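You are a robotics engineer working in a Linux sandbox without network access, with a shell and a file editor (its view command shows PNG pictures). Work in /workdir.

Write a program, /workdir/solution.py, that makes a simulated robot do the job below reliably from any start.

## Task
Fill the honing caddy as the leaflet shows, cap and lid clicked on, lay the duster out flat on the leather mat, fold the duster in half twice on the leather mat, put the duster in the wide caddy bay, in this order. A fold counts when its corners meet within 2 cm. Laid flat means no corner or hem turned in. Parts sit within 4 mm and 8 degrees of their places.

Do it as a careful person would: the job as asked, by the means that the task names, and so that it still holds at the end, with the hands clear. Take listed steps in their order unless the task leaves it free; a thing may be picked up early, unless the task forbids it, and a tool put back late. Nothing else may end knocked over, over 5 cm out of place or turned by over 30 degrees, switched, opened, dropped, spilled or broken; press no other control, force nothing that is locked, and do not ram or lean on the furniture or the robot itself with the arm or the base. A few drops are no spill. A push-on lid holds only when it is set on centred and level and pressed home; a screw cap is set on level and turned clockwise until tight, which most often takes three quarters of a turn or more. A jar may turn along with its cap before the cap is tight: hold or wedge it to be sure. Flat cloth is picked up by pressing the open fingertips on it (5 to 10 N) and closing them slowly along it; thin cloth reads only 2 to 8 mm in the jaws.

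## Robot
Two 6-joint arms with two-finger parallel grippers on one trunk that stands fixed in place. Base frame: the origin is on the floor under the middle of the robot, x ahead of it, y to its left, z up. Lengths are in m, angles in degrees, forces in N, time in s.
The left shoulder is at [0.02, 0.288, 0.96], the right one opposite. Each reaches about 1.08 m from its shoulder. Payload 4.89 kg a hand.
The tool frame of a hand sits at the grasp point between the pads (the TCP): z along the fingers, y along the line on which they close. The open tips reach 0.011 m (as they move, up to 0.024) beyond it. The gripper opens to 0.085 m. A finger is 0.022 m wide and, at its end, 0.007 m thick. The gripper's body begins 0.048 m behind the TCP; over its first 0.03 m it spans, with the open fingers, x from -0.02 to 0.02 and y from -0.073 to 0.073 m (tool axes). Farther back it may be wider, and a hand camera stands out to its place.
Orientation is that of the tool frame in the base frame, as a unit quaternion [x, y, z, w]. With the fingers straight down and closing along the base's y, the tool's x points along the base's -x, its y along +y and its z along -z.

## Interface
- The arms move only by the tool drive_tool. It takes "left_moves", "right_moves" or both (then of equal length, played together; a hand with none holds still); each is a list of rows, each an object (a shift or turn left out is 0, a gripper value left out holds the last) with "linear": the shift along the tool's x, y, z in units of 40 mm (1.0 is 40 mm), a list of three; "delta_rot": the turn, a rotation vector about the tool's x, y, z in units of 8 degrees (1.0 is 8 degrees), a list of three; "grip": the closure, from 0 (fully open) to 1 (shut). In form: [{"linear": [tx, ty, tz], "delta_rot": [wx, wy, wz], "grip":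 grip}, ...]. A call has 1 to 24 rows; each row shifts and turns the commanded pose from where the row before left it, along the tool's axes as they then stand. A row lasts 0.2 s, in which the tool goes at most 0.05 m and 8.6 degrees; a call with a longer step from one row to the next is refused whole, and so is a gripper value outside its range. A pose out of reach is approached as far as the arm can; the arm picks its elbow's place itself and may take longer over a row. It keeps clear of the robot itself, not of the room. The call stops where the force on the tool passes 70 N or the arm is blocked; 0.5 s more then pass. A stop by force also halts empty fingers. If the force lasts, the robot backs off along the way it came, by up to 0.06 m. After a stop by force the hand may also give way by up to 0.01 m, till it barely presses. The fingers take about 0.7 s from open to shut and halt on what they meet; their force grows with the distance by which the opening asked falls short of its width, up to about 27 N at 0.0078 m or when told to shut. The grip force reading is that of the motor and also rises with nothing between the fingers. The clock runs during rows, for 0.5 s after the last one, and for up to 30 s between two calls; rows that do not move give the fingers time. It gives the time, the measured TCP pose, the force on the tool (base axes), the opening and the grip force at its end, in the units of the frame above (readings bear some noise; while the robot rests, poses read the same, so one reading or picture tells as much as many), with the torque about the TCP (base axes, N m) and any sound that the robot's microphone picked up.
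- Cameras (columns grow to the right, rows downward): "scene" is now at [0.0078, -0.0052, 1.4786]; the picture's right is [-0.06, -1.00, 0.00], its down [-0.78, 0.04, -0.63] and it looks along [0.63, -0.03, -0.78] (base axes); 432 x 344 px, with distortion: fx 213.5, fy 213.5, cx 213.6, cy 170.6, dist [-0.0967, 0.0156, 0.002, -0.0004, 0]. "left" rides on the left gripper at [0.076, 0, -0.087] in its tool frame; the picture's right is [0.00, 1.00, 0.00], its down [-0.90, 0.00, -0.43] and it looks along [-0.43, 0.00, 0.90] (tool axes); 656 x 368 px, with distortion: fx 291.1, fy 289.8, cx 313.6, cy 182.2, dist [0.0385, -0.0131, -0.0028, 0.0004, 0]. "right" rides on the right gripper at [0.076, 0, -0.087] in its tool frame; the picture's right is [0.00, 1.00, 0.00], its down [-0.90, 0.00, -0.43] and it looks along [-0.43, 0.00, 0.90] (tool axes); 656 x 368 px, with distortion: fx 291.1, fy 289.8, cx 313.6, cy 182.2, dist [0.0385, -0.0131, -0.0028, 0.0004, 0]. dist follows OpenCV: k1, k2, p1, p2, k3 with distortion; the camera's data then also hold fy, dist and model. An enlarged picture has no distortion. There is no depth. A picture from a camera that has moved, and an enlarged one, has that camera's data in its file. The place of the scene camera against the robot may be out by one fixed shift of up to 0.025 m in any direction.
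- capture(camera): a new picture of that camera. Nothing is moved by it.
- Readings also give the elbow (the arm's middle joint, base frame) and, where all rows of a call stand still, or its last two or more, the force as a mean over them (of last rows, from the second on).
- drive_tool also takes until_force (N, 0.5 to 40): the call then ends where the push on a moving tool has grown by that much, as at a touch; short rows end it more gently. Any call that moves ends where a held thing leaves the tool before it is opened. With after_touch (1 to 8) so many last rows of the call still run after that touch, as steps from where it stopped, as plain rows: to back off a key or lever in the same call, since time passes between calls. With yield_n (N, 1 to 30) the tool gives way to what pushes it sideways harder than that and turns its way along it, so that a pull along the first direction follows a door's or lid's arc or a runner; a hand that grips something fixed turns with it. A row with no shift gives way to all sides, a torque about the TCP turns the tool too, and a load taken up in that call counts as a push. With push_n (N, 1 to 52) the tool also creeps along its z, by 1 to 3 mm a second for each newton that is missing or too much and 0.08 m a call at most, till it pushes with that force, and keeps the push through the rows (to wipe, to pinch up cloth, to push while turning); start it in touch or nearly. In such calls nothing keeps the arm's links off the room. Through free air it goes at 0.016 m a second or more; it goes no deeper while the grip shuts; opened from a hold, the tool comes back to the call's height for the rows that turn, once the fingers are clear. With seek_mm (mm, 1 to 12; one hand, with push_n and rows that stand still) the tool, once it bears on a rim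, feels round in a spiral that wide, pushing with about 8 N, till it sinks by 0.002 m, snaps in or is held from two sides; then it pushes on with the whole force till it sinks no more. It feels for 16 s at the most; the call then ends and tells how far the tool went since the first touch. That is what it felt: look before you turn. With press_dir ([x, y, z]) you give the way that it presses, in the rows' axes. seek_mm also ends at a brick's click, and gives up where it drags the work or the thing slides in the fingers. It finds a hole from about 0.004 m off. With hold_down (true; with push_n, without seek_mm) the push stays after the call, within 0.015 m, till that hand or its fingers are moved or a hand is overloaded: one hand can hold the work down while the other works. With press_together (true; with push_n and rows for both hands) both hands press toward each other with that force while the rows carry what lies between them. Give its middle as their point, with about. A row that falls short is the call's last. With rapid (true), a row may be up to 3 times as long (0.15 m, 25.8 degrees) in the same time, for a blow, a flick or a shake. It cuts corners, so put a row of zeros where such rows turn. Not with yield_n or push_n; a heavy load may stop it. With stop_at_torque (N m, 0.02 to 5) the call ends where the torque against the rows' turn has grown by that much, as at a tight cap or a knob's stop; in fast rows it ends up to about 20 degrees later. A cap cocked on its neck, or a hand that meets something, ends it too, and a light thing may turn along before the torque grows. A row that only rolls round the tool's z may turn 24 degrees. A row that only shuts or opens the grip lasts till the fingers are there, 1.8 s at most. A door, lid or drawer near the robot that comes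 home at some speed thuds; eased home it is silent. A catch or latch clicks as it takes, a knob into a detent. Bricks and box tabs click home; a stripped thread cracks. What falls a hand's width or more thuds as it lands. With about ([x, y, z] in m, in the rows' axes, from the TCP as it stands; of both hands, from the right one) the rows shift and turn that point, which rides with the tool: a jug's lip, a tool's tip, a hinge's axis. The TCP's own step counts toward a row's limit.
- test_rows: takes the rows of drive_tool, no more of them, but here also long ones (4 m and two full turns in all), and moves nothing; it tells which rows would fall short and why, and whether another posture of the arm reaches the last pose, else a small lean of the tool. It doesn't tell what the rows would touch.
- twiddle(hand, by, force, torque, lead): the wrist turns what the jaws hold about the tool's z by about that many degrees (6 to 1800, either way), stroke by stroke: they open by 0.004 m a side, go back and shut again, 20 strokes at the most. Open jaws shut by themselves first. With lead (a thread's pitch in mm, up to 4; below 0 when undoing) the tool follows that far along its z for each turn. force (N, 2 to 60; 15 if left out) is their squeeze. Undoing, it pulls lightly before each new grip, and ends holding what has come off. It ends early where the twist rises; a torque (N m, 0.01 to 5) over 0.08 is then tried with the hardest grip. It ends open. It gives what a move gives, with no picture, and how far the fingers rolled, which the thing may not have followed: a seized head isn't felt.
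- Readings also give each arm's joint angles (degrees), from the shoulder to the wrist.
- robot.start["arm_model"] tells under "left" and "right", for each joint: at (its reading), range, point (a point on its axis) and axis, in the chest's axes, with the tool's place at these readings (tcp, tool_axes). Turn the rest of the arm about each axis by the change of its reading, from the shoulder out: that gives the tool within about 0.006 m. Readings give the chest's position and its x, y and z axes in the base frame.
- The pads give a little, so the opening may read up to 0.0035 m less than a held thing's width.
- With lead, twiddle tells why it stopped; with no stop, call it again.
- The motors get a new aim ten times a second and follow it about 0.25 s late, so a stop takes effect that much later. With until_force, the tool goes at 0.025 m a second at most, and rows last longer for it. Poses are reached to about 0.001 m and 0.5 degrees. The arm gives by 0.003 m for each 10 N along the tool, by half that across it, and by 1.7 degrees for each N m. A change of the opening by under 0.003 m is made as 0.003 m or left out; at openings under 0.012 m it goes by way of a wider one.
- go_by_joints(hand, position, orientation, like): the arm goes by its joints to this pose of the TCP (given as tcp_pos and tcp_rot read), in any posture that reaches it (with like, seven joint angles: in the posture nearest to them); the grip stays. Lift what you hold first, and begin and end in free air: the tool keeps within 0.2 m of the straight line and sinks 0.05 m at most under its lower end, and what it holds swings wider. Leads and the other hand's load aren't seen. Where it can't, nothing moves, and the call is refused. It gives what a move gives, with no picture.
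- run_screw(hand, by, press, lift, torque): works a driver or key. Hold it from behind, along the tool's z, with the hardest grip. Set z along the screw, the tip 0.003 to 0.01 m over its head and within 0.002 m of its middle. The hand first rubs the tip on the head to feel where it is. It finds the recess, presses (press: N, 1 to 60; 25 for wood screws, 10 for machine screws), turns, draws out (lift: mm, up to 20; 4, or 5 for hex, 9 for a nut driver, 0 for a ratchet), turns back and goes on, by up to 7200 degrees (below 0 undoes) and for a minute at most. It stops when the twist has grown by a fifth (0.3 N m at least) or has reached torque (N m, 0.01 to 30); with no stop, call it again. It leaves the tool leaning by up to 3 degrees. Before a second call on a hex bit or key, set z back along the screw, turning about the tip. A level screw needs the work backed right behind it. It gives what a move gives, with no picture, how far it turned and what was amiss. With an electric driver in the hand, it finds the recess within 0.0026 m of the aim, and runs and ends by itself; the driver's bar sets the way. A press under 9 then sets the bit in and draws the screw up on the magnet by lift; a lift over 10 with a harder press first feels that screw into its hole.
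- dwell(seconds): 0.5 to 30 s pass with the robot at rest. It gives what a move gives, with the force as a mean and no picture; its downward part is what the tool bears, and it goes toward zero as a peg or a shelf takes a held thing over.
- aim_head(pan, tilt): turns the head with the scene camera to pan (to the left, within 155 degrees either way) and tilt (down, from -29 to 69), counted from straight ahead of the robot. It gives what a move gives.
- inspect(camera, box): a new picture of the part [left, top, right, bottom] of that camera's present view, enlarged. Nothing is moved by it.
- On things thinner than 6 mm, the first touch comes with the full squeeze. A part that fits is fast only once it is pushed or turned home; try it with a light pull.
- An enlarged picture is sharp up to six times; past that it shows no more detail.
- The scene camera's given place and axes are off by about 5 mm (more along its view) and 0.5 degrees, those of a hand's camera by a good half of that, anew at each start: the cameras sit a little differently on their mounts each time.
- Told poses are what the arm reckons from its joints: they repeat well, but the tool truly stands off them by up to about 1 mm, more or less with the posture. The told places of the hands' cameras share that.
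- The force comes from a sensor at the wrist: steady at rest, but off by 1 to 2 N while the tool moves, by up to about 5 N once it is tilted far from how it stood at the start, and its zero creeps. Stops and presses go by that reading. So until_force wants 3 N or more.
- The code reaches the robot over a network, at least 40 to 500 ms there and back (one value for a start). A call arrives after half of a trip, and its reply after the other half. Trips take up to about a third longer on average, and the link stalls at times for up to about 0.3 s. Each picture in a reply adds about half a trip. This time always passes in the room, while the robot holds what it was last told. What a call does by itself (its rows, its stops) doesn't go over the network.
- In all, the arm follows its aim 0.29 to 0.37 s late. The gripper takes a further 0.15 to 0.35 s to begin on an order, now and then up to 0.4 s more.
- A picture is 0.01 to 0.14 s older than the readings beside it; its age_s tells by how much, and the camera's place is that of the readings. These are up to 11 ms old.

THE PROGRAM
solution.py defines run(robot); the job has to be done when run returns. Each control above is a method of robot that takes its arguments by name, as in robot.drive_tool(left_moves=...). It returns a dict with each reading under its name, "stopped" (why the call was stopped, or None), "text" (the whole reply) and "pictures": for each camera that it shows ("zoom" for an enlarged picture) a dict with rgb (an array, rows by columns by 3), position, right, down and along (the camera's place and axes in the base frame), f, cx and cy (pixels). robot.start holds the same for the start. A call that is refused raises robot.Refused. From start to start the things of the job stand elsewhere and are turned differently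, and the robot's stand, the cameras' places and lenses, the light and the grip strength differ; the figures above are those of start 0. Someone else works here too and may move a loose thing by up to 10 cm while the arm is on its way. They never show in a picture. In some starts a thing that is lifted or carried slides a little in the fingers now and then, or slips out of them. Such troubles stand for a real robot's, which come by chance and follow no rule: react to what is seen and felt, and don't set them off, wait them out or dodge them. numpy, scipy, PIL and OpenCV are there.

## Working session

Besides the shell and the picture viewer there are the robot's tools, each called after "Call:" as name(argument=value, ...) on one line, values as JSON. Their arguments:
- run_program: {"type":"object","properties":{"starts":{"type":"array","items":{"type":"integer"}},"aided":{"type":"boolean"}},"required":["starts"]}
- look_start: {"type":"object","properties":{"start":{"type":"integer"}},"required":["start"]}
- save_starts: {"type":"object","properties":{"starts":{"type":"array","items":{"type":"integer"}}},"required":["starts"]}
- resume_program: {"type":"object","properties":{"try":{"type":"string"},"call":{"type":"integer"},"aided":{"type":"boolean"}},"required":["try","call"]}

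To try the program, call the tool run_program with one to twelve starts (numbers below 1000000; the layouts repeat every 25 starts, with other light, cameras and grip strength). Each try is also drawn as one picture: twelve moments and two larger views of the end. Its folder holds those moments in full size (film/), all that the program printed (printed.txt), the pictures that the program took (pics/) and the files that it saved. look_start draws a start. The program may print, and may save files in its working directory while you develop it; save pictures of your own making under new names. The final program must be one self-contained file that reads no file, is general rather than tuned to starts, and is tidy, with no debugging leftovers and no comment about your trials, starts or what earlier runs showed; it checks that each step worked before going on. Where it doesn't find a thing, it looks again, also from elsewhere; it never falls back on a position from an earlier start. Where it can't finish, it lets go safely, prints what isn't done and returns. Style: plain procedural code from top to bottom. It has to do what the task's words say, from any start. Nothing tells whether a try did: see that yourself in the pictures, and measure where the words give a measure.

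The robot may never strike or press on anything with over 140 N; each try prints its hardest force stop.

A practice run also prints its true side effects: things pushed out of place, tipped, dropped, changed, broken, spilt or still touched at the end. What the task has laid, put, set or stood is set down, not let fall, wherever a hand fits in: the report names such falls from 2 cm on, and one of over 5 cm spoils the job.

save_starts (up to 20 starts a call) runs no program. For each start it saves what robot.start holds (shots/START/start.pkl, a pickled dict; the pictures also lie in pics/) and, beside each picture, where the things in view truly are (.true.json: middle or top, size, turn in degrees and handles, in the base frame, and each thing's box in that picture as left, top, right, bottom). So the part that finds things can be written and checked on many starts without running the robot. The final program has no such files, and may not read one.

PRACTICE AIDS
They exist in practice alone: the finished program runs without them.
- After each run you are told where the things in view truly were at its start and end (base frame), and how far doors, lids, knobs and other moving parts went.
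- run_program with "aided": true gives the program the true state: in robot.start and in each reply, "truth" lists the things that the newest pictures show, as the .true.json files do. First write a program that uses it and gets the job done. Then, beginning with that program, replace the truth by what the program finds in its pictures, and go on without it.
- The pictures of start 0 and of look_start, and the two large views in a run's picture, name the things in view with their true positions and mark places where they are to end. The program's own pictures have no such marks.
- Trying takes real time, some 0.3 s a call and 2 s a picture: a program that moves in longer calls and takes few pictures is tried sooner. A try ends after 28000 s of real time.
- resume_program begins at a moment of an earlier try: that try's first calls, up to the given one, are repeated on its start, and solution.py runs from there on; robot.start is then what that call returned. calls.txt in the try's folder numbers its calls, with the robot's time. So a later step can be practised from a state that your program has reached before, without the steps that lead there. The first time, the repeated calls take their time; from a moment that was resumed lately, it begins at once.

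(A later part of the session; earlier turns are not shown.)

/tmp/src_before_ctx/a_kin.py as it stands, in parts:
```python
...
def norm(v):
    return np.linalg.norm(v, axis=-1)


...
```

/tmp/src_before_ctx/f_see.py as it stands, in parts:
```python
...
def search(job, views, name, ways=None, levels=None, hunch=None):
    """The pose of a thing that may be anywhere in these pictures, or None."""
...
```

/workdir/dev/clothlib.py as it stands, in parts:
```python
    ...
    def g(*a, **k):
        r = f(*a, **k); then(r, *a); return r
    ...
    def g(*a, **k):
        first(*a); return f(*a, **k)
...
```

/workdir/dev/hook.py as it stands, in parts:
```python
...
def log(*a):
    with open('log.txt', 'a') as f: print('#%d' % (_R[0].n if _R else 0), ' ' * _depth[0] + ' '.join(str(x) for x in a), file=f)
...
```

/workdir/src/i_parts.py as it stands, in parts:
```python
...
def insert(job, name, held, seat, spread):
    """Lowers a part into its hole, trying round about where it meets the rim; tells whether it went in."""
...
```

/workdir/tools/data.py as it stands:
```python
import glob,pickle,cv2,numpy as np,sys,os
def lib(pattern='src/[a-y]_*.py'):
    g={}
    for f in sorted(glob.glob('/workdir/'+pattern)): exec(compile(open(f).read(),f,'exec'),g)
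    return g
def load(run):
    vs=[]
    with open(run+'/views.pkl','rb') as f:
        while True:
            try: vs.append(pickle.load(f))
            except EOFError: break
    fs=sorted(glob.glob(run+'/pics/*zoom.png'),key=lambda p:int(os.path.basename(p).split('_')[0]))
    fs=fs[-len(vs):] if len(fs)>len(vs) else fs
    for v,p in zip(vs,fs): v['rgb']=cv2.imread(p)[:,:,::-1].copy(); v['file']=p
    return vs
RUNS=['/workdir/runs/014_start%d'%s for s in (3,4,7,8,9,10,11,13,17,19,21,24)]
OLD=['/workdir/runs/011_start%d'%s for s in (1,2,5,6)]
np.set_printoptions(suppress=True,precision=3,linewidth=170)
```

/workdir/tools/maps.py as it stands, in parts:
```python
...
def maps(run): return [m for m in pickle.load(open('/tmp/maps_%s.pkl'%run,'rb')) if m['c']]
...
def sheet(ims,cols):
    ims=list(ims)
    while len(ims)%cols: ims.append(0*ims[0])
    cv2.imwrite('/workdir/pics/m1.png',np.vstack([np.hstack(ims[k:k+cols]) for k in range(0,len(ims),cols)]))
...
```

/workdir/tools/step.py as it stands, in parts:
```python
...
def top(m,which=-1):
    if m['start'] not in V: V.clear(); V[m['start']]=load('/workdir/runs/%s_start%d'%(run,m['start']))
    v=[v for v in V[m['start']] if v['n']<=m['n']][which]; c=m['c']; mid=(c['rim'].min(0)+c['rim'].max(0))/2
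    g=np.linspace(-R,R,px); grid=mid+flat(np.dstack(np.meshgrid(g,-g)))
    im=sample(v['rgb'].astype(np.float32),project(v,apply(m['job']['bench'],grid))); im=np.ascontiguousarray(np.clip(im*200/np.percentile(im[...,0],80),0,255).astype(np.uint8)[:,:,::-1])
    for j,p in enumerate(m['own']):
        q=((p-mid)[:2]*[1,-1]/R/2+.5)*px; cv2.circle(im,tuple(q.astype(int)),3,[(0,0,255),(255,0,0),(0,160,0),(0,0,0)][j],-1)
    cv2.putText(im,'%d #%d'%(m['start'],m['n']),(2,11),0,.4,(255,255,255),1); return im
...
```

```bash
cd /workdir; python tools/cl.py 051 | cut -c1-900; cat tools/cl.py; cat tools/snap.py; cat tools/build.sh
cat > solution.py <<'E'
import time
def run(robot):
    t = time.time()
    for _ in range(3): robot.dwell(seconds=4)
    print(round(t) % 10000, round(time.time()) % 10000)
E
```

```text
73 True real 505 (.33) L-1 (.51) L+1 (.55) L+1 (.87) D-u80 (.96) D+u72 (.98) D+u50 (.92) D+v24 (.97) D+u35 (.99) DS290:10 *FLAT#369 1.01 243/5 248/5 242/5 244/4 XY [243 240 244 243 343 343] 3D 343 >fold_once *ONCE#388 0.47 120/3 244/4 101/4 255/11 XY [ 2 243 3 243 242 245] 3D 244 >fold_again *TWICE#411 0.24 110/8 129/12 116/8 123/10 XY [18 11 6 6 7 15] 3D 18 >stow *BAY#430 0.25 119/4 125/4 113/8 117/5 XY [11 16 12 20 19 24] 3D 23
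74 False real 544 (.37) L-1 (.66) L+1 slip (.69) L-1 (.75) D-v56 (.86) D+u79 (.94) D-v79 (.99) D+v97 (1.02) D+v21 *FLAT#403 1.01 242/4 251/5 241/7 245/6 XY [245 241 237 242 344 338] 3D 343 >fold_once (#422 0.51 119/3 253/11 120/14 251/4 XY [245 11 242 27 256 232] 3D 255) L+1 (.41) L-1 (.49) L+1 (.76) D-v94 (.98) D-u43 (.99) L+1 (.89) D-u89 (1.00) D+u86 *FLAT#580 1.02 247/4 243/6 242/4 249/3 XY [241 247 247 237 338 349] 3D 348 >fold_once *ONCE#600 0.50 121/4 251/6 119/6 246/7 XY [ 6 247 4 240 241 246] 3D 246 >fold_again slip *TWICE#623 0.26 122/3 128/10 124/9 121/4 XY [ 7 7 12 11 1 11] 3D 17 >stow (#642 0.26 113/5 129/9 137/14 117/15 XY [ 4 17 17 19 15 24] 3D 23)
75 True real 454 (.38) L+1 (.47) L+1 (.93) D-u77 (1.01) D+u49 *FLAT#281 1.01 243/3 248/6 243/4 245/4 XY [241 244 244 245 345 344] 3D 345 >fold_once *ONCE#300 0.49 117/6 251/5 118/10 248/6 XY [245 14 244 16 248 241] 3D 248 >fold_again *TWICE#323 0.24 121/9 115/3 118/12 119/6 XY [16 16 8 24 31 11] 3D 31 >stow (#342 0.25 139/16 145/16 118/9 93/16 XY [24 16 16 11 9 33] 3D 32) L+1 slip (.30) L-1 (.75) D+u99 (.97) D+v77 (.98) D-u44 (1.00) D-v42 *FLAT#445 1.02 244/5 246/3 247/4 247/5 XY [243 245 245 243 344 346] 3D 345 >fold_once *ONCE#464 0.51 119/4 250/6 126/6 244/3 XY [243 2 243 2 245 241] 3D 244 >fold_again slip *TWICE#487 0.26 123/3 123/3 122/5 123/7 XY [3 2 2 6 4 4] 3D 7 >stow (#506 0.23 103/7 135/13 119/12 112/5 XY [36 19 24 16 40 24] 3D 40) L+1 (.23)
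76 True real 543 (.50) L+1 slip miss (.46) L-1 (.54) L+1 (.57) L+1 (.73) L-1 slip (.70) L+1 (.77) D-v129 (.99) D-u56 (.99) D+v100 (1.00) D+u52 (1.02) D+v80 (.99) D-u77 (1.02) D+u63 *FLAT#479 1.02 246/6 246/9 250/7 242/6 XY [238 242 243 241 345 336] 3D 345 >fold_once *ONCE#498 0.50 120/4 244/7 124/7 247/7 XY [ 9 235 3 245 242 237] 3D 244 >fold_again *TWICE#521 0.26 124/3 126/5 123/6 123/3 XY [ 7 6 11 12 12 9] 3D 21 >stow *BAY#540 0.25 121/12 119/14 125/9 118/3 XY [24 11 12 39 34 16] 3D 42
78 True real 707 (.38) L+1 (.46) L+1 (.81) D-u138 (1.00) D+u50 *FLAT#371 1.02 247/3 249/4 247/10 242/7 XY [241 243 247 246 347 343] 3D 347 >fold_once (#390 0.49 104/6 251/6 129/8 251/13 XY [243 6 248 3 250 241] 3D 249) L+1 (.69) L-1 (.49) L+1 slip (.82) D-u127 (1.00) D+u82 (1.02) D+u30 *FLAT#504 1.01 245/4 248/4 246/5 241/4 XY [241 245 247 244 345 346] 3D 345 >fold_once (#524 0.47 124/10 255/10 98/12 251/8 XY [246 8 245 23 254 237] 3D 253) L+1 (.56) L-1 (.65)
79 True real 514 (.36) L+1 slip (.68) L+1 slip (.85) D+v37 (.93) D-u102 (1.01) D+u78 *FLAT#319 1.02 245/3 248/3 246/4 244/4 XY [245 245 245 248 350 345] 3D 350 >fold_once *ONCE#339 0.51 120/3 252/4 123/3 246/3 XY [245 4 245 4 249 241] 3D 248 >fold_again *TWICE#362 0.26 123/4 127/6 126/10 120/6 XY [13 2 4 18 15 6] 3D 18 >stow (#381 0.25 121/19 132/11 126/7 116/11 XY [28 21 15 8 17 32] 3D 31) L-1 (.14) L+1 miss (.12) L-1 slip (.12) L-1 (.15) L-1 miss (.18)
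80 True real 511 (.32) L-1 slip (.69) L+1 slip (.78) D-u107 (1.00) D+u68 *FLAT#325 1.03 244/3 247/3 247/4 248/3 XY [248 245 247 248 351 347] 3D 351 >fold_once *ONCE#346 0.51 123/3 249/4 122/5 246/4 XY [248 4 247 1 248 246] 3D 248 >fold_again (#369 0.25 125/4 123/14 123/11 118/4 XY [20 14 9 2 11 18] 3D 21) L-1 (.31) L+1 slip (.55) L-1 (.89) D+u65 (.98) D-v99 (.98) L+1 slip (.95) DS194:15 (.95) DS294:11 (.91) D-u83 (1.01) D+u54 (.97) D-u67 (1.01) D+u72 *FLAT#574 1.02 247/3 247/2 248/5 243/5 XY [243 246 246 245 351 342] 3D 351 >fold_once slip (.52) L-1 slip (.69)
81 True real 669 (.43) L+1 (.63) L+1 (.59) L+1 (.86) D-u106 (.96) D+u98 (.96) D-u72 (1.00) D+u59 *FLAT#444 1.01 246/4 249/5 247/5 240/5 XY [237 246 245 242 345 341] 3D 345 >fold_once *ONCE#465 0.50 120/6 251/8 121/5 242/8 XY [242 4 245 1 246 241] 3D 246 >fold_again *TWICE#488 0.26 125/3 124/3 121/2 120/3 XY [5 3 9 6 8 7] 3D 8 >stow (#507 0.26 46/3 142/23 159/27 178/83 XY [18 20 5 12 7 25] 3D 25) L+1 (.25) L-1 (.26) L+1 miss (.21)
82 True real 466 (.38) L+1 slip (.54) L+1 (.88) D-u110 (1.01) D+u78 *FLAT#284 1.02 241/5 245/7 246/3 247/5 XY [243 247 243 244 346 345] 3D 346 >fold_once (#304 0.49 113/11 257/10 118/6 246/12 XY [245 8 246 17 252 238] 3D 252) L-1 (.70) L+1 (.91) D+v46 (.94) D-v29 (.98) D+u44 (1.01) D-u23 *FLAT#405 1.03 246/3 246/6 247/5 248/6 XY [243 246 247 245 349 346] 3D 348 >fold_once (#424 0.44 107/4 245/4 107/3 245/3 XY [240 10 248 4 244 243] 3D 247) L+1 (.93) D-u40 *FLAT#465 1.02 246/6 248/5 244/6 247/4 XY [240 246 247 242 347 344] 3D 346 >fold_once *ONCE#485 0.45 107/4 247/6 107/4 248/6 XY [242 3 247 1 245 244] 3D 246 >fold_again *TWICE#508 0.22 108/3 130/10 109/10 108/7 XY [21 6 11 14 15 15] 3D 21 >stow (#527 0.23 104/7 126/13 120/11 118/11 XY [15 5 11 23 20 14] 3D 23) L-1 (.23)
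83 True real 478 (.42) L+1 slip slip (.64) L-1 slip slip (.71) D+u106 (.77) L+1 slip (.93) D-u58 *FLAT#324 1.01 245/3 245/4 244/8 245/4 XY [243 246 241 236 344 340] 3D 343 >fold_once (#343 0.47 117/17 274/31 101/8 248/17 XY [ 30 247 33 238 267 216] 3D 266) L+1 (.29) L-1 slip slip (.35) L+1 miss (.35) L-1 slip (.32) L+1 slip (.28) L+1 miss (.21) L+1 slip (.26) L+1 (.22)
84 True real 562 (.39) L+1 slip (.75) D-u122 (.85) D-u34 (.84) L+1 (.92) D-u122 (1.01) D+u39 *FLAT#365 1.03 247/2 247/4 248/5 246/4 XY [245 245 246 247 349 346] 3D 348 >fold_once *ONCE#384 0.51 126/3 253/8 118/9 245/6 XY [247 2 245 3 248 245] 3D 247 >fold_again slip *TWICE#407 0.25 125/4 121/6 123/11 122/3 XY [ 6 2 12 7 8 10] 3D 12 >stow *BAY#426 0.25 122/2 120/4 123/4 120/6 XY [ 8 9 4 4 1 11] 3D 11
85 True real 586 (.44) L+1 slip slip (.57) L-1 (.42) L+1 slip (.74) D-v114 (.93) D+v140 (.94) D-u65 (.97) L+1 (.34) L-1 (.54) L+1 (.70) L-1 (.59) L+1 (.90) D-u122 (1.00) D+u73 *FLAT#536 1.02 244/4 247/3 245/6 246/4 XY [242 243 245 243 344 343] 3D 344 >fold_once slip *ONCE#557 0.47 121/4 247/5 99/3 248/18 XY [242 4 246 1 246 242] 3D 246 >fold_again (#580 0.24 110/10 135/7 119/12 111/11 XY [12 1 6 17 13 6] 3D 17)
import sys,re,glob
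# cl.py RUN [-v] : one line per start with the cloth's actions and results
for f in sorted(glob.glob('/workdir/runs/%s*/log.txt'%sys.argv[1])):
    out=[]
    for l in open(f):
        n=l.split()[0] if l.strip() else ''
        if 'CADDY' in l: out.append(l.split('CADDY')[1].strip())
        elif 'PLAN' in l: out.append('L'+(l.split("'")[1] if "'" in l else 'None'))
        elif 'DRAW' in l and 'None' not in l: out.append('D'+l.split()[-1])
        elif 'STAGE' in l: out.append('*'+l.split()[-1].upper()+n+' '+last)
        elif 'SEEN' in l:
            last=re.sub(' +',' ',l.split('SEEN ')[1].strip()[5:]); w=last.split()
            out.append('(%s %s)'%(n,last) if out and out[-1][0]=='>' else '(%s)'%(' '.join([n]+w[:5]) if '-v' in sys.argv else w[0][1:] if w[0][0]=='0' else w[0]))
        elif re.search('> (fold|stow|fetch_back)',l): out.append('>'+l.split()[-1])
        elif 'PINCH 0.0' in l or 'roll_up False' in l: out.append('miss')
        elif 'left the tool' in l and out: out.append('slip')
        elif 'Traceback' in l: out.append('CRASH')
    s=' '.join(out); s=re.sub(r'\([^()]*\) \*','*',s)
    print(f.split('/')[-2][9:],s)
import sys; sys.path.insert(0,'/workdir/tools')
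from data import *
# snap.py RUN CALL -> dev/snap.py
v=[v for v in load('/workdir/runs/'+sys.argv[1]) if v['n']<=int(sys.argv[2])][-1]
open('/workdir/dev/snap.py','w').write('\nSNAP = %r\n'%pickle.dumps(v['job'])); print(v['n'],list(v['job']))
#!/bin/bash
# build.sh [dev files...] ; no args = clean
cd /workdir; cat src/*.py "$@" > solution.py; python -c "
import ast;exec(compile(open('solution.py').read(),'s','exec'),{})"; python -m pyflakes solution.py 2>/dev/null | grep -v redefinition | head
```

Call:
run_program(starts=[0], aided=true)

```text
start 0: the program ran to its end; ended at 14 s after 3 calls; force stops 0; side effects: none; picture: runs/052_start0/film.png
truly, at the start (base frame, m): honing caddy middle [0.845, -0.231, 0.755], turned -42.0 degrees; coarse bench stone middle [0.736, -0.326, 0.761], turned -47.0 degrees; coarse slip stone middle [0.796, -0.433, 0.746], turned 0.0 degrees; medium bench stone middle [0.613, -0.2, 0.761], turned -38.0 degrees; medium slip stone middle [0.698, -0.377, 0.746], turned -135.0 degrees; fine bench stone middle [0.939, -0.603, 0.761], turned -161.0 degrees; fine slip stone middle [0.623, -0.312, 0.746], turned -135.0 degrees; brass wire brush middle [0.87, -0.542, 0.746], turned -129.0 degrees; honing oil bottle middle [1.028, -0.412, 0.79], turned 98.0 degrees; polishing paste pot middle [1.102, -0.459, 0.764], turned 71.0 degrees; nozzle cap middle [0.577, -0.114, 0.754], turned -62.0 degrees; paste pot lid middle [0.487, -0.163, 0.746], turned 53.0 degrees; duster middle [0.421, -0.048, 0.754], its own corners [[0.529, -0.089, 0.749], [0.482, -0.117, 0.744], [0.306, -0.001, 0.741], [0.477, 0.046, 0.741]], 41% lying open; leather mat top [0.651, 0.092, 0.743], turned -45.0 degrees; wide caddy bay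 top [0.79, -0.182, 0.748], turned -42.0 degrees
truly, at the end (base frame, m): honing caddy middle [0.845, -0.231, 0.755], turned -42.0 degrees; coarse bench stone middle [0.736, -0.326, 0.761], turned -47.0 degrees; coarse slip stone middle [0.796, -0.433, 0.746], turned 0.0 degrees; medium bench stone middle [0.613, -0.2, 0.761], turned -38.0 degrees; medium slip stone middle [0.698, -0.377, 0.746], turned -135.0 degrees; fine bench stone middle [0.939, -0.603, 0.761], turned -161.0 degrees; fine slip stone middle [0.623, -0.312, 0.746], turned -135.0 degrees; brass wire brush middle [0.87, -0.542, 0.746], turned -129.0 degrees; honing oil bottle middle [1.028, -0.412, 0.79], turned 98.0 degrees; polishing paste pot middle [1.102, -0.459, 0.764], turned 71.0 degrees; nozzle cap middle [0.577, -0.114, 0.754], turned -62.0 degrees; paste pot lid middle [0.487, -0.163, 0.746], turned 53.0 degrees; duster middle [0.421, -0.048, 0.754], its own corners [[0.529, -0.089, 0.749], [0.482, -0.117, 0.744], [0.306, -0.001, 0.741], [0.477, 0.046, 0.741]], 41% lying open; leather mat top [0.651, 0.092, 0.743], turned -45.0 degrees; wide caddy bay top [0.79, -0.182, 0.748], turned -42.0 degrees
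1859 1868
```

Call:
run_program(starts=[1], aided=true)

```text
start 1: the program ran to its end; ended at 14 s after 3 calls; force stops 0; side effects: none; picture: runs/053_start1/film.png
truly, at the start (base frame, m): honing caddy middle [0.847, -0.293, 0.755], turned -45.0 degrees; coarse bench stone middle [0.66, -0.403, 0.761], turned -49.0 degrees; coarse slip stone middle [0.792, -0.519, 0.746], turned -135.0 degrees; medium bench stone middle [0.632, -0.27, 0.761], turned -45.0 degrees; medium slip stone middle [0.725, -0.421, 0.746], turned 0.0 degrees; fine bench stone middle [0.805, -0.439, 0.761], turned -49.0 degrees; fine slip stone middle [0.615, -0.158, 0.746], turned -135.0 degrees; brass wire brush middle [0.933, -0.537, 0.746], turned -150.0 degrees; honing oil bottle middle [1.053, -0.534, 0.79], turned -59.0 degrees; polishing paste pot middle [1.097, -0.364, 0.764], turned -114.0 degrees; nozzle cap middle [0.69, -0.329, 0.754], turned -67.0 degrees; paste pot lid middle [0.483, -0.183, 0.746], turned -130.0 degrees; duster middle [0.447, -0.09, 0.756], its own corners [[0.536, -0.124, 0.743], [0.486, -0.151, 0.741], [0.323, -0.041, 0.741], [0.515, 0.008, 0.744]], 40% lying open; leather mat top [0.686, 0.056, 0.743], turned -45.0 degrees; wide caddy bay top [0.795, -0.241, 0.748], turned -45.0 degrees
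truly, at the end (base frame, m): honing caddy middle [0.847, -0.293, 0.755], turned -45.0 degrees; coarse bench stone middle [0.66, -0.403, 0.761], turned -49.0 degrees; coarse slip stone middle [0.792, -0.519, 0.746], turned -135.0 degrees; medium bench stone middle [0.632, -0.27, 0.761], turned -45.0 degrees; medium slip stone middle [0.725, -0.421, 0.746], turned 0.0 degrees; fine bench stone middle [0.805, -0.439, 0.761], turned -49.0 degrees; fine slip stone middle [0.615, -0.158, 0.746], turned -135.0 degrees; brass wire brush middle [0.933, -0.537, 0.746], turned -150.0 degrees; honing oil bottle middle [1.053, -0.534, 0.79], turned -59.0 degrees; polishing paste pot middle [1.097, -0.364, 0.764], turned -114.0 degrees; nozzle cap middle [0.69, -0.329, 0.754], turned -67.0 degrees; paste pot lid middle [0.483, -0.183, 0.746], turned -130.0 degrees; duster middle [0.447, -0.09, 0.756], its own corners [[0.536, -0.124, 0.743], [0.486, -0.151, 0.741], [0.323, -0.041, 0.741], [0.515, 0.008, 0.744]], 40% lying open; leather mat top [0.686, 0.056, 0.743], turned -45.0 degrees; wide caddy bay top [0.795, -0.241, 0.748], turned -45.0 degrees
1911 1918
```

```bash
cd /workdir; cat > tools/f1.py <<'E'
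import sys,re,glob
for run in sys.argv[1:]:
  for f in sorted(glob.glob('/workdir/runs/%s*/log.txt'%run)):
    L=open(f).read().split('\n'); 
    for i,l in enumerate(L):
        if '> fold_once' in l:
            out=[f.split('/')[-2],l.split()[0]]
            for m in L[i:i+60]:
                if 'push_n' in m or ('rise' in m): out.append('/'.join(re.findall(r' g([\d.]+)',m)))
                if 'PINCH' in m: out.append(m.split('PINCH')[1])
                if 'left the tool' in m: out.append('slip')
                if 'SEEN' in m: out.append(m.split('SEEN')[1]); break
            print(' '.join(out))
E
python tools/f1.py 050 051; grep -n -A26 '> fold_once' runs/051_start82/log.txt | sed -n 28,56p | cut -c1-260
```

```text
050_start62 #314 72.4/72.4 72.8/72.4 58.1/58.4 slip 2.4/2.1  2.1 r 2.1 l 2.4  area 0.51 121/5 252/6 117/12 236/6 XY [243   8 245   7 252 236] 3D 251
050_start62 #437 72.8/72.8 73.1/72.8 2.4/2.4  2.4 r 2.4 l 2.4  area 0.48 103/3 245/5 121/6 241/26 XY [241   9 248   2 247 243] 3D 248
050_start63 #592 73.3/73.3 8.8/2.1  2.1 r 2.1 l 2.7  area 0.47 119/2 246/7 93/7 248/21 XY [  2 244   2 244 246 242] 3D 246
050_start64 #394 72.8/73.2 2.0/2.0  2.0 r 2.0 l 2.0  area 0.50 119/5 243/5 118/6 237/5 XY [248   3 242   3 245 245] 3D 248
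050_start65 #470 73.2/72.8 73.2/73.2 29.6/13.6 slip 5.6/2.8  2.0 r 2.4 l 2.0  area 0.52 120/4 243/6 121/4 244/3 XY [  1 246   5 242 246 242] 3D 246
050_start66 #338 73.2/72.4 2.4/2.8  2.0 r 2.0 l 2.4  area 0.50 114/3 245/6 116/6 240/4 XY [246   5 240   2 241 245] 3D 246
050_start67 #405 73.5/72.8 2.1/3.2  2.1 r 2.1 l 2.1  area 0.51 118/6 247/6 116/4 244/6 XY [  4 245   1 248 248 244] 3D 248
050_start67 #626 73.2/72.8 73.2/72.8 73.2/72.4 35.2/25.6 slip 3.6/2.5  2.1 r 2.1 l 2.1  area 0.50 112/11 246/7 116/5 239/6 XY [ 16 246   6 245 250 241] 3D 250
050_start68 #288 73.1/73.5 73.1/73.5 73.5/73.5 73.5/73.5 7.7/10.5  2.1 r 10.1 l 2.1  area 0.50 116/4 246/11 120/9 240/10 XY [ 10 241  28 243 232 253] 3D 253
050_start68 #488 73.5/73.8 2.4/2.8  2.4 r 2.8 l 2.4  area 0.50 97/10 247/23 117/12 237/15 XY [ 11 246  22 238 257 227] 3D 256
050_start69 #442 73.3/73.7 6.8/6.4  2.0 r 2.0 l 2.0  area 0.51 117/3 244/6 119/5 242/2 XY [  2 240   1 241 241 240] 3D 241
050_start70 #523 72.8/72.8 72.8/72.8 73.2/72.8 73.2/72.8 73.2/72.8 2.3/2.0  2.0 r 2.0 l 2.3  area 0.51 109/15 245/9 114/15 229/8 XY [243  16 248  21 259 233] 3D 258
050_start72 #775 72.4/72.8 72.8/72.8 58.7/49.2 slip 38.8/23.2 slip 4.7/2.1  2.1 r 2.1 l 2.5  area 0.48 121/3 244/8 99/4 248/16 XY [245   3 247   6 248 244] 3D 248
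050_start77 #395 73.3/73.6 5.6/2.0  2.0 r 2.0 l 2.9  area 0.51 117/3 243/6 114/8 241/5 XY [ 25 231  17 243 254 221] 3D 253
051_start73 #369 73.2/72.8 2.3/2.0  2.0 r 2.0 l 2.3  area 0.47 120/3 244/4 101/4 255/11 XY [  2 243   3 243 242 245] 3D 244
051_start74 #403 72.8/73.1 3.2/2.0  2.0 r 2.0 l 2.3  area 0.51 119/3 253/11 120/14 251/4 XY [245  11 242  27 256 232] 3D 255
051_start74 #580 73.1/72.8 73.1/72.8 2.0/2.0  2.0 r 2.0 l 2.0  area 0.50 121/4 251/6 119/6 246/7 XY [  6 247   4 240 241 246] 3D 246
051_start75 #281 73.1/72.4 2.1/10.5  2.1 r 10.5 l 2.1  area 0.49 117/6 251/5 118/10 248/6 XY [245  14 244  16 248 241] 3D 248
051_start75 #445 73.5/72.8 2.1/2.1  2.1 r 2.1 l 2.1  area 0.51 119/4 250/6 126/6 244/3 XY [243   2 243   2 245 241] 3D 244
051_start76 #479 72.8/73.2 4.8/2.0  2.0 r 2.0 l 2.0  area 0.50 120/4 244/7 124/7 247/7 XY [  9 235   3 245 242 237] 3D 244
051_start78 #371 73.3/73.3 2.0/6.8  2.0 r 2.9 l 2.0  area 0.49 104/6 251/6 129/8 251/13 XY [243   6 248   3 250 241] 3D 249
051_start78 #504 73.3/73.3 73.3/73.3 3.2/10.1  3.2 r 9.5 l 3.2  area 0.47 124/10 255/10 98/12 251/8 XY [246   8 245  23 254 237] 3D 253
051_start79 #319 73.3/72.5 73.3/72.5 1.9/1.9  1.9 r 1.9 l 1.9  area 0.51 120/3 252/4 123/3 246/3 XY [245   4 245   4 249 241] 3D 248
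051_start80 #325 73.3/73.6 73.3/73.3 73.6/73.3 4.5/5.1  1.9 r 1.9 l 1.9  area 0.51 123/3 249/4 122/5 246/4 XY [248   4 247   1 248 246] 3D 248
051_start80 #574 73.0/73.3 73.0/73.6 73.3/73.3 38.4/26.9 slip 1.9/8.3  1.9 r 6.7 l 1.9  area 0.52 123/5 256/10 121/6 247/5 XY [239  16 242   9 250 232] 3D 249
051_start81 #444 72.8/72.8 73.2/72.8 73.2/72.8 2.0/2.0  2.0 r 2.0 l 2.0  area 0.50 120/6 251/8 121/5 242/8 XY [242   4 245   1 246 241] 3D 246
051_start82 #284 72.8/72.3 72.3/72.8 3.2/10.4  2.4 r 9.9 l 2.4  area 0.49 113/11 257/10 118/6 246/12 XY [245   8 246  17 252 238] 3D 252
051_start82 #405 72.3/73.3 3.2/3.2  2.4 r 2.4 l 3.2  area 0.44 107/4 245/4 107/3 245/3 XY [240  10 248   4 244 243] 3D 247
051_start82 #465 72.8/72.8 73.3/72.8 4.0/4.0  2.4 r 2.4 l 2.4  area 0.45 107/4 247/6 107/4 248/6 XY [242   3 247   1 245 244] 3D 246
051_start83 #324 73.9/73.3 2.6/2.6  2.0 r 2.0 l 2.6  area 0.47 117/17 274/31 101/8 248/17 XY [ 30 247  33 238 267 216] 3D 266
051_start84 #365 71.4/73.3 11.7/3.1  2.0 r 2.0 l 11.3  area 0.51 126/3 253/8 118/9 245/6 XY [247   2 245   3 248 245] 3D 247
051_start85 #536 72.8/72.8 73.3/72.8 58.3/48.4 slip 2.9/2.0  2.0 r 2.0 l 2.9  area 0.47 121/4 247/5 99/3 248/18 XY [242   4 246   1 246 242] 3D 246
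--
630:#405 > fold_once
631-#406  . 816.7 {'rapid': True} r5 [576.5  -7.2 827.5] F[ 0.   1.  -0.2] g72.3 
632-#407  . 820.2 {'rapid': True} l12 [725.1 155.6 827.8] F[-1.1 -0.7  0.8] g72.3 
633-#408  . 822.2 {} l5 [725.5 157.  772.9] F[-0.4  0.7  1.2] g72.3 r5 [576.8  -6.3 773. ] F[ 0.3  0.8 -0.3] g72.3 
634-#409  . 824.2 {'until_force': 5} r5 [576.8  -6.9 759.5] F[-0.1  0.8  1.1] g72.3 !! stopped in row 5 (right hand): touch
635-#410  . 826.1 {'until_force': 5} l5 [726.  157.  759.9] F[-1.   1.   2.6] g72.3 !! stopped in row 5 (left hand): touch
636-#411  . 827.8 {'push_n': 8} l4 [726.  156.9 759.7] F[-1.9  1.3  7.6] g72.3 r4 [576.9  -7.2 759. ] F[-1.3 -0.9  8.7] g73.3 
637-#412  . 838.7 {'push_n': 8} l12 [725.3 156.6 768.3] F[-1.9  0.8  7.5] g3.2 r12 [577.7  -6.3 767.8] F[1.2 2.  7.7] g3.2 
638-#413  . 841.0 {} l4 [725.5 156.8 773. ] F[-2.6 -0.8 -0.1] g3.2 r4 [576.9  -6.6 771.8] F[ 1.7  2.1 -0.8] g2.4 
639-#413  PINCH 2.4 r 2.4 l 3.2
640-#414  . 842.9 {} l5 [725.3 156.9 843.4] F[-2.  -0.7 -0.2] g3.2 r5 [577.6  -6.4 841.9] F[ 1.2  1.8 -0.9] g2.4 
641-#415  . 848.6 {} l24 [697.7 197.  774.8] F[ 1.  -4.5  1.8] g3.2 r24 [542.4  41.5 774. ] F[-3.4  4.2 -0.9] g2.4 
642-#416  . 849.9 {} l2 [690.  204.7 766.6] F[ 1.5 -4.9  2. ] g3.2 r2 [533.8  49.9 766.4] F[-4.   4.  -0.9] g2.4 
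643-#417  CLOTH down [[56,-121,8],[51,119,6],[59,125,4],[56,-123,6]] sides [240  10 248   2] 0.45 top 18.0 real 1820
644-#418  . 852.1 {} l5 [696.7 198.4 778.3] F[ 2.3 -3.8  0.8] g30.1 r5 [541.1  42.8 778.2] F[-5.2  3.7 -1.1] g30.4 
645-#419  . 854.5 {} l8 [665.3 229.2 838.3] F[ 2.1 -3.2  0.8] g30.1 r8 [508.6  73.8 838.1] F[-4.7  3.4 -1. ] g30.4 
646-#419 < fold_once None 
647-#420 . 857.7 {'rapid': True} l11 [ 330.1  360.2 1029.3] F[0.2 0.2 0.3] g30.1 
648-#421 . 860.0 {'rapid': True} r7 [ 695.    24.8 1067.3] F[ 0.  -0.3 -0.4] g85.1 
649-#423 . 862.0 {'rapid': True} r4 [ 605.   115.8 1068.6] F[-2.   1.  -0.3] g85.1 
650-#424 CLOTH seen [[55,-119,8],[50,121,6],[59,125,4],[56,-122,6]] sides [240  10 248   4] 0.46 top 21.0 real 1840
651-#424 SEEN area 0.44 107/4 245/4 107/3 245/3 XY [240  10 248   4 244 243] 3D 247
652-#424 PLAN ('+1', 0.15, {'left': [-0.0, 113.0, 3.0], 'right': [-3.0, -108.0, 3.0]})
653-#424 > lay
654-#425  . 866.3 {'rapid': True} r5 [570.7  14.5 828.6] F[ 0.5  1.2 -0.3] g72.0 
655-#426  . 870.1 {'rapid': True} l13 [729.7 170.4 828.2] F[-1.5  0.6  0.5] g72.8 
656-#427  . 871.9 {} l5 [729.7 170.2 773. ] F[-0.7  0.4  0.9] g72.8 r5 [571.4  16.1 772.3] F[ 0.   1.2 -0.2] g72.0 
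--
```

```bash
cd /workdir; cat > tools/f2.py <<'E'
import sys,re,glob,numpy as np
# corners (bottom .. top ply) after each fold/stow, relative to the bottom one
for run in sys.argv[1:]:
  for f in sorted(glob.glob('/workdir/runs/%s*/log.txt'%run)):
    c=None; act=None; order=None
    for l in open(f):
        m=re.search(r'> (fold_once|fold_again|stow|lay)',l)
        if m or 'DRAW' in l:
            act=m and m.group(1)
            if act=='fold_once':
                order=[np.argmax(c[:,:2]@w) for w in ((1,1),(-1,1),(-1,-1),(1,-1))]; print(f.split('/')[-2],l.split()[0])
        m=re.search(r'CLOTH (\w+) (\[\[\S+\]\])',l)
        if m:
            c=np.array(eval(m.group(2)))
            if order is not None and act in('fold_once','fold_again','stow'):
                d=c[order]
                if act=='fold_once':
                    if m.group(1)=='seen': print('   F1',*[str(x).replace(' ','').ljust(14) for x in ((d[1]-d[0]).tolist(),(d[2]-d[3]).tolist())])
                elif m.group(1)!='down' or act=='stow': print('   '+act[:6].ljust(6),m.group(1).ljust(6),str(d[0].tolist()).replace(' ','').ljust(16),*[str(x).replace(' ','').ljust(14) for x in (d[1:]-d[0]).tolist()],'max',int(max(np.linalg.norm(a-b) for a in d for b in d)))
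E
python tools/f2.py 051
```

```text
051_start73 #369
   F1 [-3,-2,-1]     [1,-2,-1]     
   fold_a seen   [56,123,3]       [-1,-6,0]      [7,-13,2]      [-6,0,1]       max 18
   stow   down   [343,-95,8]      [11,-3,0]      [22,9,0]       [12,17,0]      max 23
   stow   seen   [343,-95,8]      [12,-3,0]      [22,9,0]       [13,16,0]      max 23
051_start74 #403
   F1 [24,-14,-2]    [1,-11,-2]    
051_start74 #580
   F1 [3,5,-9]       [-4,0,-3]     
   fold_a seen   [53,115,10]      [4,5,-7]       [1,-1,9]       [-6,10,5]      max 17
   stow   down   [354,-136,9]     [-2,-4,-1]     [16,-2,7]      [11,15,-1]     max 23
   stow   seen   [354,-136,9]     [-2,-4,-1]     [14,-1,9]      [11,15,2]      max 23
051_start75 #281
   F1 [-13,-4,-4]    [-16,-4,0]    
   fold_a seen   [65,121,6]       [-16,-4,-2]    [-31,0,6]      [-8,4,0]       max 31
   stow   down   [354,-72,10]     [-9,-15,-1]    [8,2,3]        [9,12,-1]      max 32
   stow   seen   [354,-72,10]     [-9,-14,-1]    [9,2,3]        [10,12,-1]     max 32
051_start75 #445
   F1 [0,-2,0]       [-1,-1,-6]    
   fold_a seen   [56,122,4]       [2,-1,0]       [0,-4,5]       [-1,2,1]       max 7
   stow   down   [338,-82,9]      [12,-15,11]    [38,8,10]      [24,6,0]       max 40
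   stow   seen   [338,-82,9]      [12,-15,11]    [39,9,9]       [24,6,0]       max 41
051_start76 #479
   F1 [5,8,-5]       [2,-2,-9]     
   fold_a seen   [51,121,13]      [7,3,-9]       [2,-8,9]       [-5,0,2]       max 21
   stow   down   [334,-80,9]      [15,-19,0]     [-17,12,16]    [-4,12,5]      max 47
   stow   seen   [334,-76,9]      [15,-18,0]     [-14,8,16]     [-2,11,4]      max 42
051_start78 #371
   F1 [-1,-7,0]      [-2,-2,-2]    
051_start78 #504
   F1 [3,-8,0]       [-21,-10,0]   
051_start79 #319
   F1 [2,-4,-1]      [0,-4,-3]     
   fold_a seen   [53,121,5]       [1,-2,-1]      [6,-14,1]      [1,4,1]        max 18
   stow   down   [362,-114,9]     [-3,-21,0]     [20,0,0]       [14,8,0]       max 33
   stow   seen   [367,-113,9]     [-4,-20,0]     [17,-1,1]      [13,7,0]       max 31
051_start80 #325
   F1 [0,-1,-1]      [3,-1,-1]     
   fold_a seen   [62,120,4]       [-3,1,0]       [-12,-1,2]     [-18,11,5]     max 21
051_start80 #574
   F1 [-12,-11,-1]   [-5,-8,-1]    
051_start81 #444
   F1 [-2,-3,-1]     [0,-2,-1]     
   fold_a seen   [56,124,6]       [-1,-3,-1]     [-4,-8,1]      [-8,-3,0]      max 9
   stow   down   [350,-102,9]     [-1,-22,3]     [6,-4,9]       [-4,4,0]       max 26
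   stow   seen   [353,-101,9]     [-1,-21,3]     [6,-4,9]       [-3,4,0]       max 25
051_start82 #284
   F1 [1,-7,0]       [-16,-7,0]    
051_start82 #405
   F1 [9,4,-2]       [1,-3,-2]     
051_start82 #465
   F1 [2,3,-2]       [0,-1,-2]     
   fold_a seen   [56,108,6]       [-2,5,-2]      [-14,5,2]      [-9,18,-2]     max 20
   stow   down   [336,-77,10]     [2,-5,0]       [12,-7,0]      [3,14,0]       max 22
   stow   seen   [335,-74,10]     [2,-5,0]       [13,-5,0]      [2,15,0]       max 22
051_start83 #324
   F1 [-14,29,-2]    [21,22,0]     
051_start84 #365
   F1 [-2,-1,-1]     [2,-2,-3]     
   fold_a seen   [59,120,6]       [-2,0,-1]      [-8,0,4]       [-9,7,-1]      max 11
   stow   down   [348,-78,9]      [0,-8,0]       [0,0,6]        [3,3,1]        max 11
   stow   seen   [348,-77,9]      [1,-8,0]       [0,-1,6]       [2,3,1]        max 11
051_start85 #536
   F1 [2,4,-9]       [1,0,-1]      
   fold_a seen   [55,120,6]       [1,1,-3]       [1,-5,0]       [-11,7,-1]     max 17
```

```bash
cd /workdir; cat tools/step.py; python tools/step.py 051 fold_again 140 235 6 -a; ls -la pics/m1.png
```

```text
import sys; sys.path.insert(0,'/workdir/tools')
from maps import *
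# step.py RUN act R px cols [starts]: true-colour top views before and after each such step
run,act,R,px,cols=sys.argv[1],sys.argv[2],float(sys.argv[3])/1000,int(sys.argv[4]),int(sys.argv[5]); M=maps(run); V={}
def top(m,which=-1):
    if m['start'] not in V: V.clear(); V[m['start']]=load('/workdir/runs/%s_start%d'%(run,m['start']))
    v=[v for v in V[m['start']] if v['n']<=m['n']][which]; c=m['c']; mid=(c['rim'].min(0)+c['rim'].max(0))/2
    g=np.linspace(-R,R,px); grid=mid+flat(np.dstack(np.meshgrid(g,-g)))
    im=sample(v['rgb'].astype(np.float32),project(v,apply(m['job']['bench'],grid))); im=np.ascontiguousarray(np.clip(im*200/np.percentile(im[...,0],80),0,255).astype(np.uint8)[:,:,::-1])
    for j,p in enumerate(m['own']):
        q=((p-mid)[:2]*[1,-1]/R/2+.5)*px; cv2.circle(im,tuple(q.astype(int)),3,[(0,0,255),(255,0,0),(0,160,0),(0,0,0)][j],-1)
    cv2.putText(im,'%d #%d'%(m['start'],m['n']),(2,11),0,.4,(255,255,255),1); return im
ims=[]
for a,b in zip(M,M[1:]):
    if b['act'].startswith(act) and (len(sys.argv)<7 or str(b['start']) in sys.argv[6:] or '-a' in sys.argv[6:] and len(sys.argv)==7): ims+=[top(b)] if '-a' in sys.argv else [top(a),top(b)]
sheet(ims,cols)
-rw-r--r-- 1 agent agent 920502 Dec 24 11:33 pics/m1.png
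```

View /workdir/pics/m1.png

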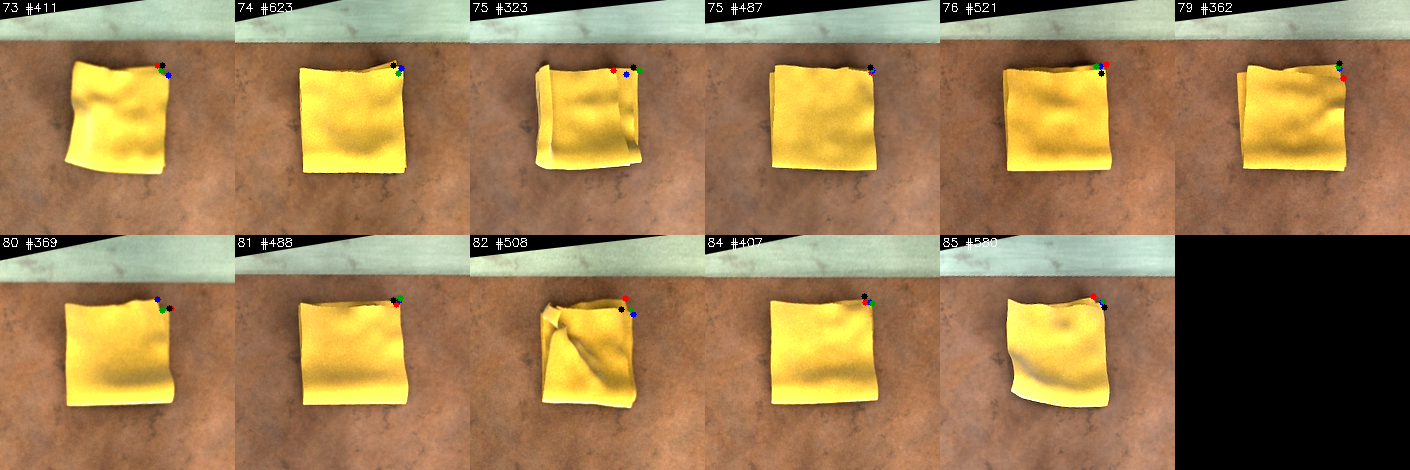

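```bash
cd /workdir; cat tools/pic.py; grep -n -A42 '^#422 PLAN' runs/051_start74/log.txt | cut -c1-220 | grep -E 'PLAN|PINCH|CLOTH|SEEN|until_force.: 3'; grep -n -A42 '^#390 PLAN' runs/051_start78/log.txt | cut -c1-220 | grep -E 'PLAN|PINCH|CLOTH|SEEN|until_force.: 3';  grep -n -A42 '^#343 PLAN' runs/051_start83/log.txt | cut -c1-220 | grep -E 'PLAN|PINCH|CLOTH|SEEN|until_force.: 3'
cat > tools/seq2.py <<'E'
import sys; sys.path.insert(0,'/workdir/tools')
from maps import *
# seq2.py RUN R px cols start:from:to ... : true-colour top views
run,R,px,cols=sys.argv[1],float(sys.argv[2])/1000,int(sys.argv[3]),int(sys.argv[4]); M=maps(run); V={}
exec('def top'+open('/workdir/tools/step.py').read().split('def top')[1].split('ims=[]')[0])
ims=[]
for s in sys.argv[5:]:
    s,a,b=map(int,s.split(':')); ims+=[top(m) for m in M if m['start']==s and a<=m['n']<=b]
sheet(ims,cols)
E
python tools/seq2.py 051 160 200 8 74:422:500 78:390:450 78:524:580 83:343:560 79:381:500 81:507:580
```

```text
import sys; sys.path.insert(0,'/workdir/tools')
from data import *
# pic.py cols height run sel... ; sel = call number or name of the calling function
os.system("rm -f /workdir/pics/m1.png"); ims=[]; c,H=int(sys.argv[1]),int(sys.argv[2]); W=H*16//9+2
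for a in sys.argv[3:]:
    if a[0]=='0' and '_' in a or 'start' in a: vs=load('/workdir/runs/'+a); run=a; continue
    for v in vs:
        if str(v['n']) in a.split(',') or set(a.split(','))&set(v['by']) or a=='all':
            im=v['rgb'][:,:,::-1]; im=cv2.resize(im,(int(im.shape[1]*H/im.shape[0]),H),interpolation=cv2.INTER_AREA); im=np.pad(im,((0,0),(0,W-im.shape[1]),(0,0)))
            cv2.putText(im,'%s #%d'%(run[4:],v['n']),(3,13),0,.45,(255,255,255),1); ims.append(im)
while len(ims)%c: ims.append(0*ims[0])
cv2.imwrite('/workdir/pics/m1.png',np.vstack([np.hstack(ims[k:k+c]) for k in range(0,len(ims),c)]))
660:#422 PLAN ('+1', 0.19, {'left': [33.0, 89.0, 3.0], 'right': [-4.0, -110.0, 3.0]})
673-#433  PINCH 2.3 l 2.3 r 2.3
675-#435  . 766.3 {'until_force': 3} l9 [779.6 241.9 988.6] F[-3.2 -2.9 -0.1] g2.3 r9 [639.5 100.7 989.4] F[ 1.1 -0.7  1.2] g2.0 !! stopped in row 4 (left hand): touch
690-#450 CLOTH seen [[66,118,3],[88,-87,4],[-59,-92,3],[96,72,5]] sides [206 147 225  55] 0.42 top 33.0 real 1809
691-#450 SEEN area 0.41 128/27 278/41 67/15 233/51 XY [206 147 225  55 244 159] 3D 243
692-#450 PLAN ('-1', 0.15, {'right': [-11.0, -97.0, 3.0], 'left': [49.0, 115.0, 3.0]})
664:#390 PLAN ('+1', 0.15, {'left': [-6.0, 113.0, 3.0], 'right': [-1.0, -109.0, 3.0]})
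674-#398  PINCH 2.3 l 2.3 r 2.9
676-#400  . 826.7 {'until_force': 3} l5 [787.5 251.6 947.9] F[ 1.6 -2.4 -0.7] g2.3 r5 [628.2  93.1 948.8] F[ 2.3  2.  -0.6] g2.9 !! stopped in row 5 (left hand): touch
691-#415 CLOTH seen [[39,-153,4],[-84,49,4],[148,100,4],[136,-129,4]] sides [237 238 230 100] 0.69 top 23.0 real 1723
692-#415 SEEN area 0.69 102/16 252/27 259/20 230/20 XY [237 238 230 100 276 284] 3D 283
693-#415 PLAN ('-1', 0.15, {'right': [84.0, -114.0, 3.0], 'left': [-24.0, 59.0, 3.0]})
704-#424  PINCH 2.0 r 2.9 l 2.0
706-#426  . 892.1 {'until_force': 3} l9 [787.6 250.8 947.7] F[ 1.6 -1.9 -0.8] g2.0 r9 [627.8  91.4 948.5] F[ 2.1  2.  -1. ] g2.3 !! stopped in row 9 (left hand): touch
567:#343 PLAN ('+1', 0.19, {'left': [-17.0, 122.0, 3.0], 'right': [39.0, -72.0, 3.0]})
578-#352  PINCH 2.3 l 2.6 r 2.3
580-#354  . 686.0 {'until_force': 3} l9 [717.  178.3 988.4] F[-1.8 -1.3  0.2] g2.6 r9 [561.   23.3 988.7] F[ 1.6  1.4 -0.9] g2.3 !! stopped in row 8 (left hand): touch
595-#369 CLOTH seen [[40,-156,0],[50,-104,4],[40,95,4],[29,31,2]] sides [ 53 199  65 187] 0.32 top 28.0 real 1532
596-#369 SEEN area 0.29 121/42 302/64 29/6 244/16 XY [ 53 199  65 187 251 136] 3D 251
597-#369 PLAN ('-1', 0.19, {'right': [51.0, -126.0, 3.0], 'left': [52.0, 62.0, 3.0]})
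```

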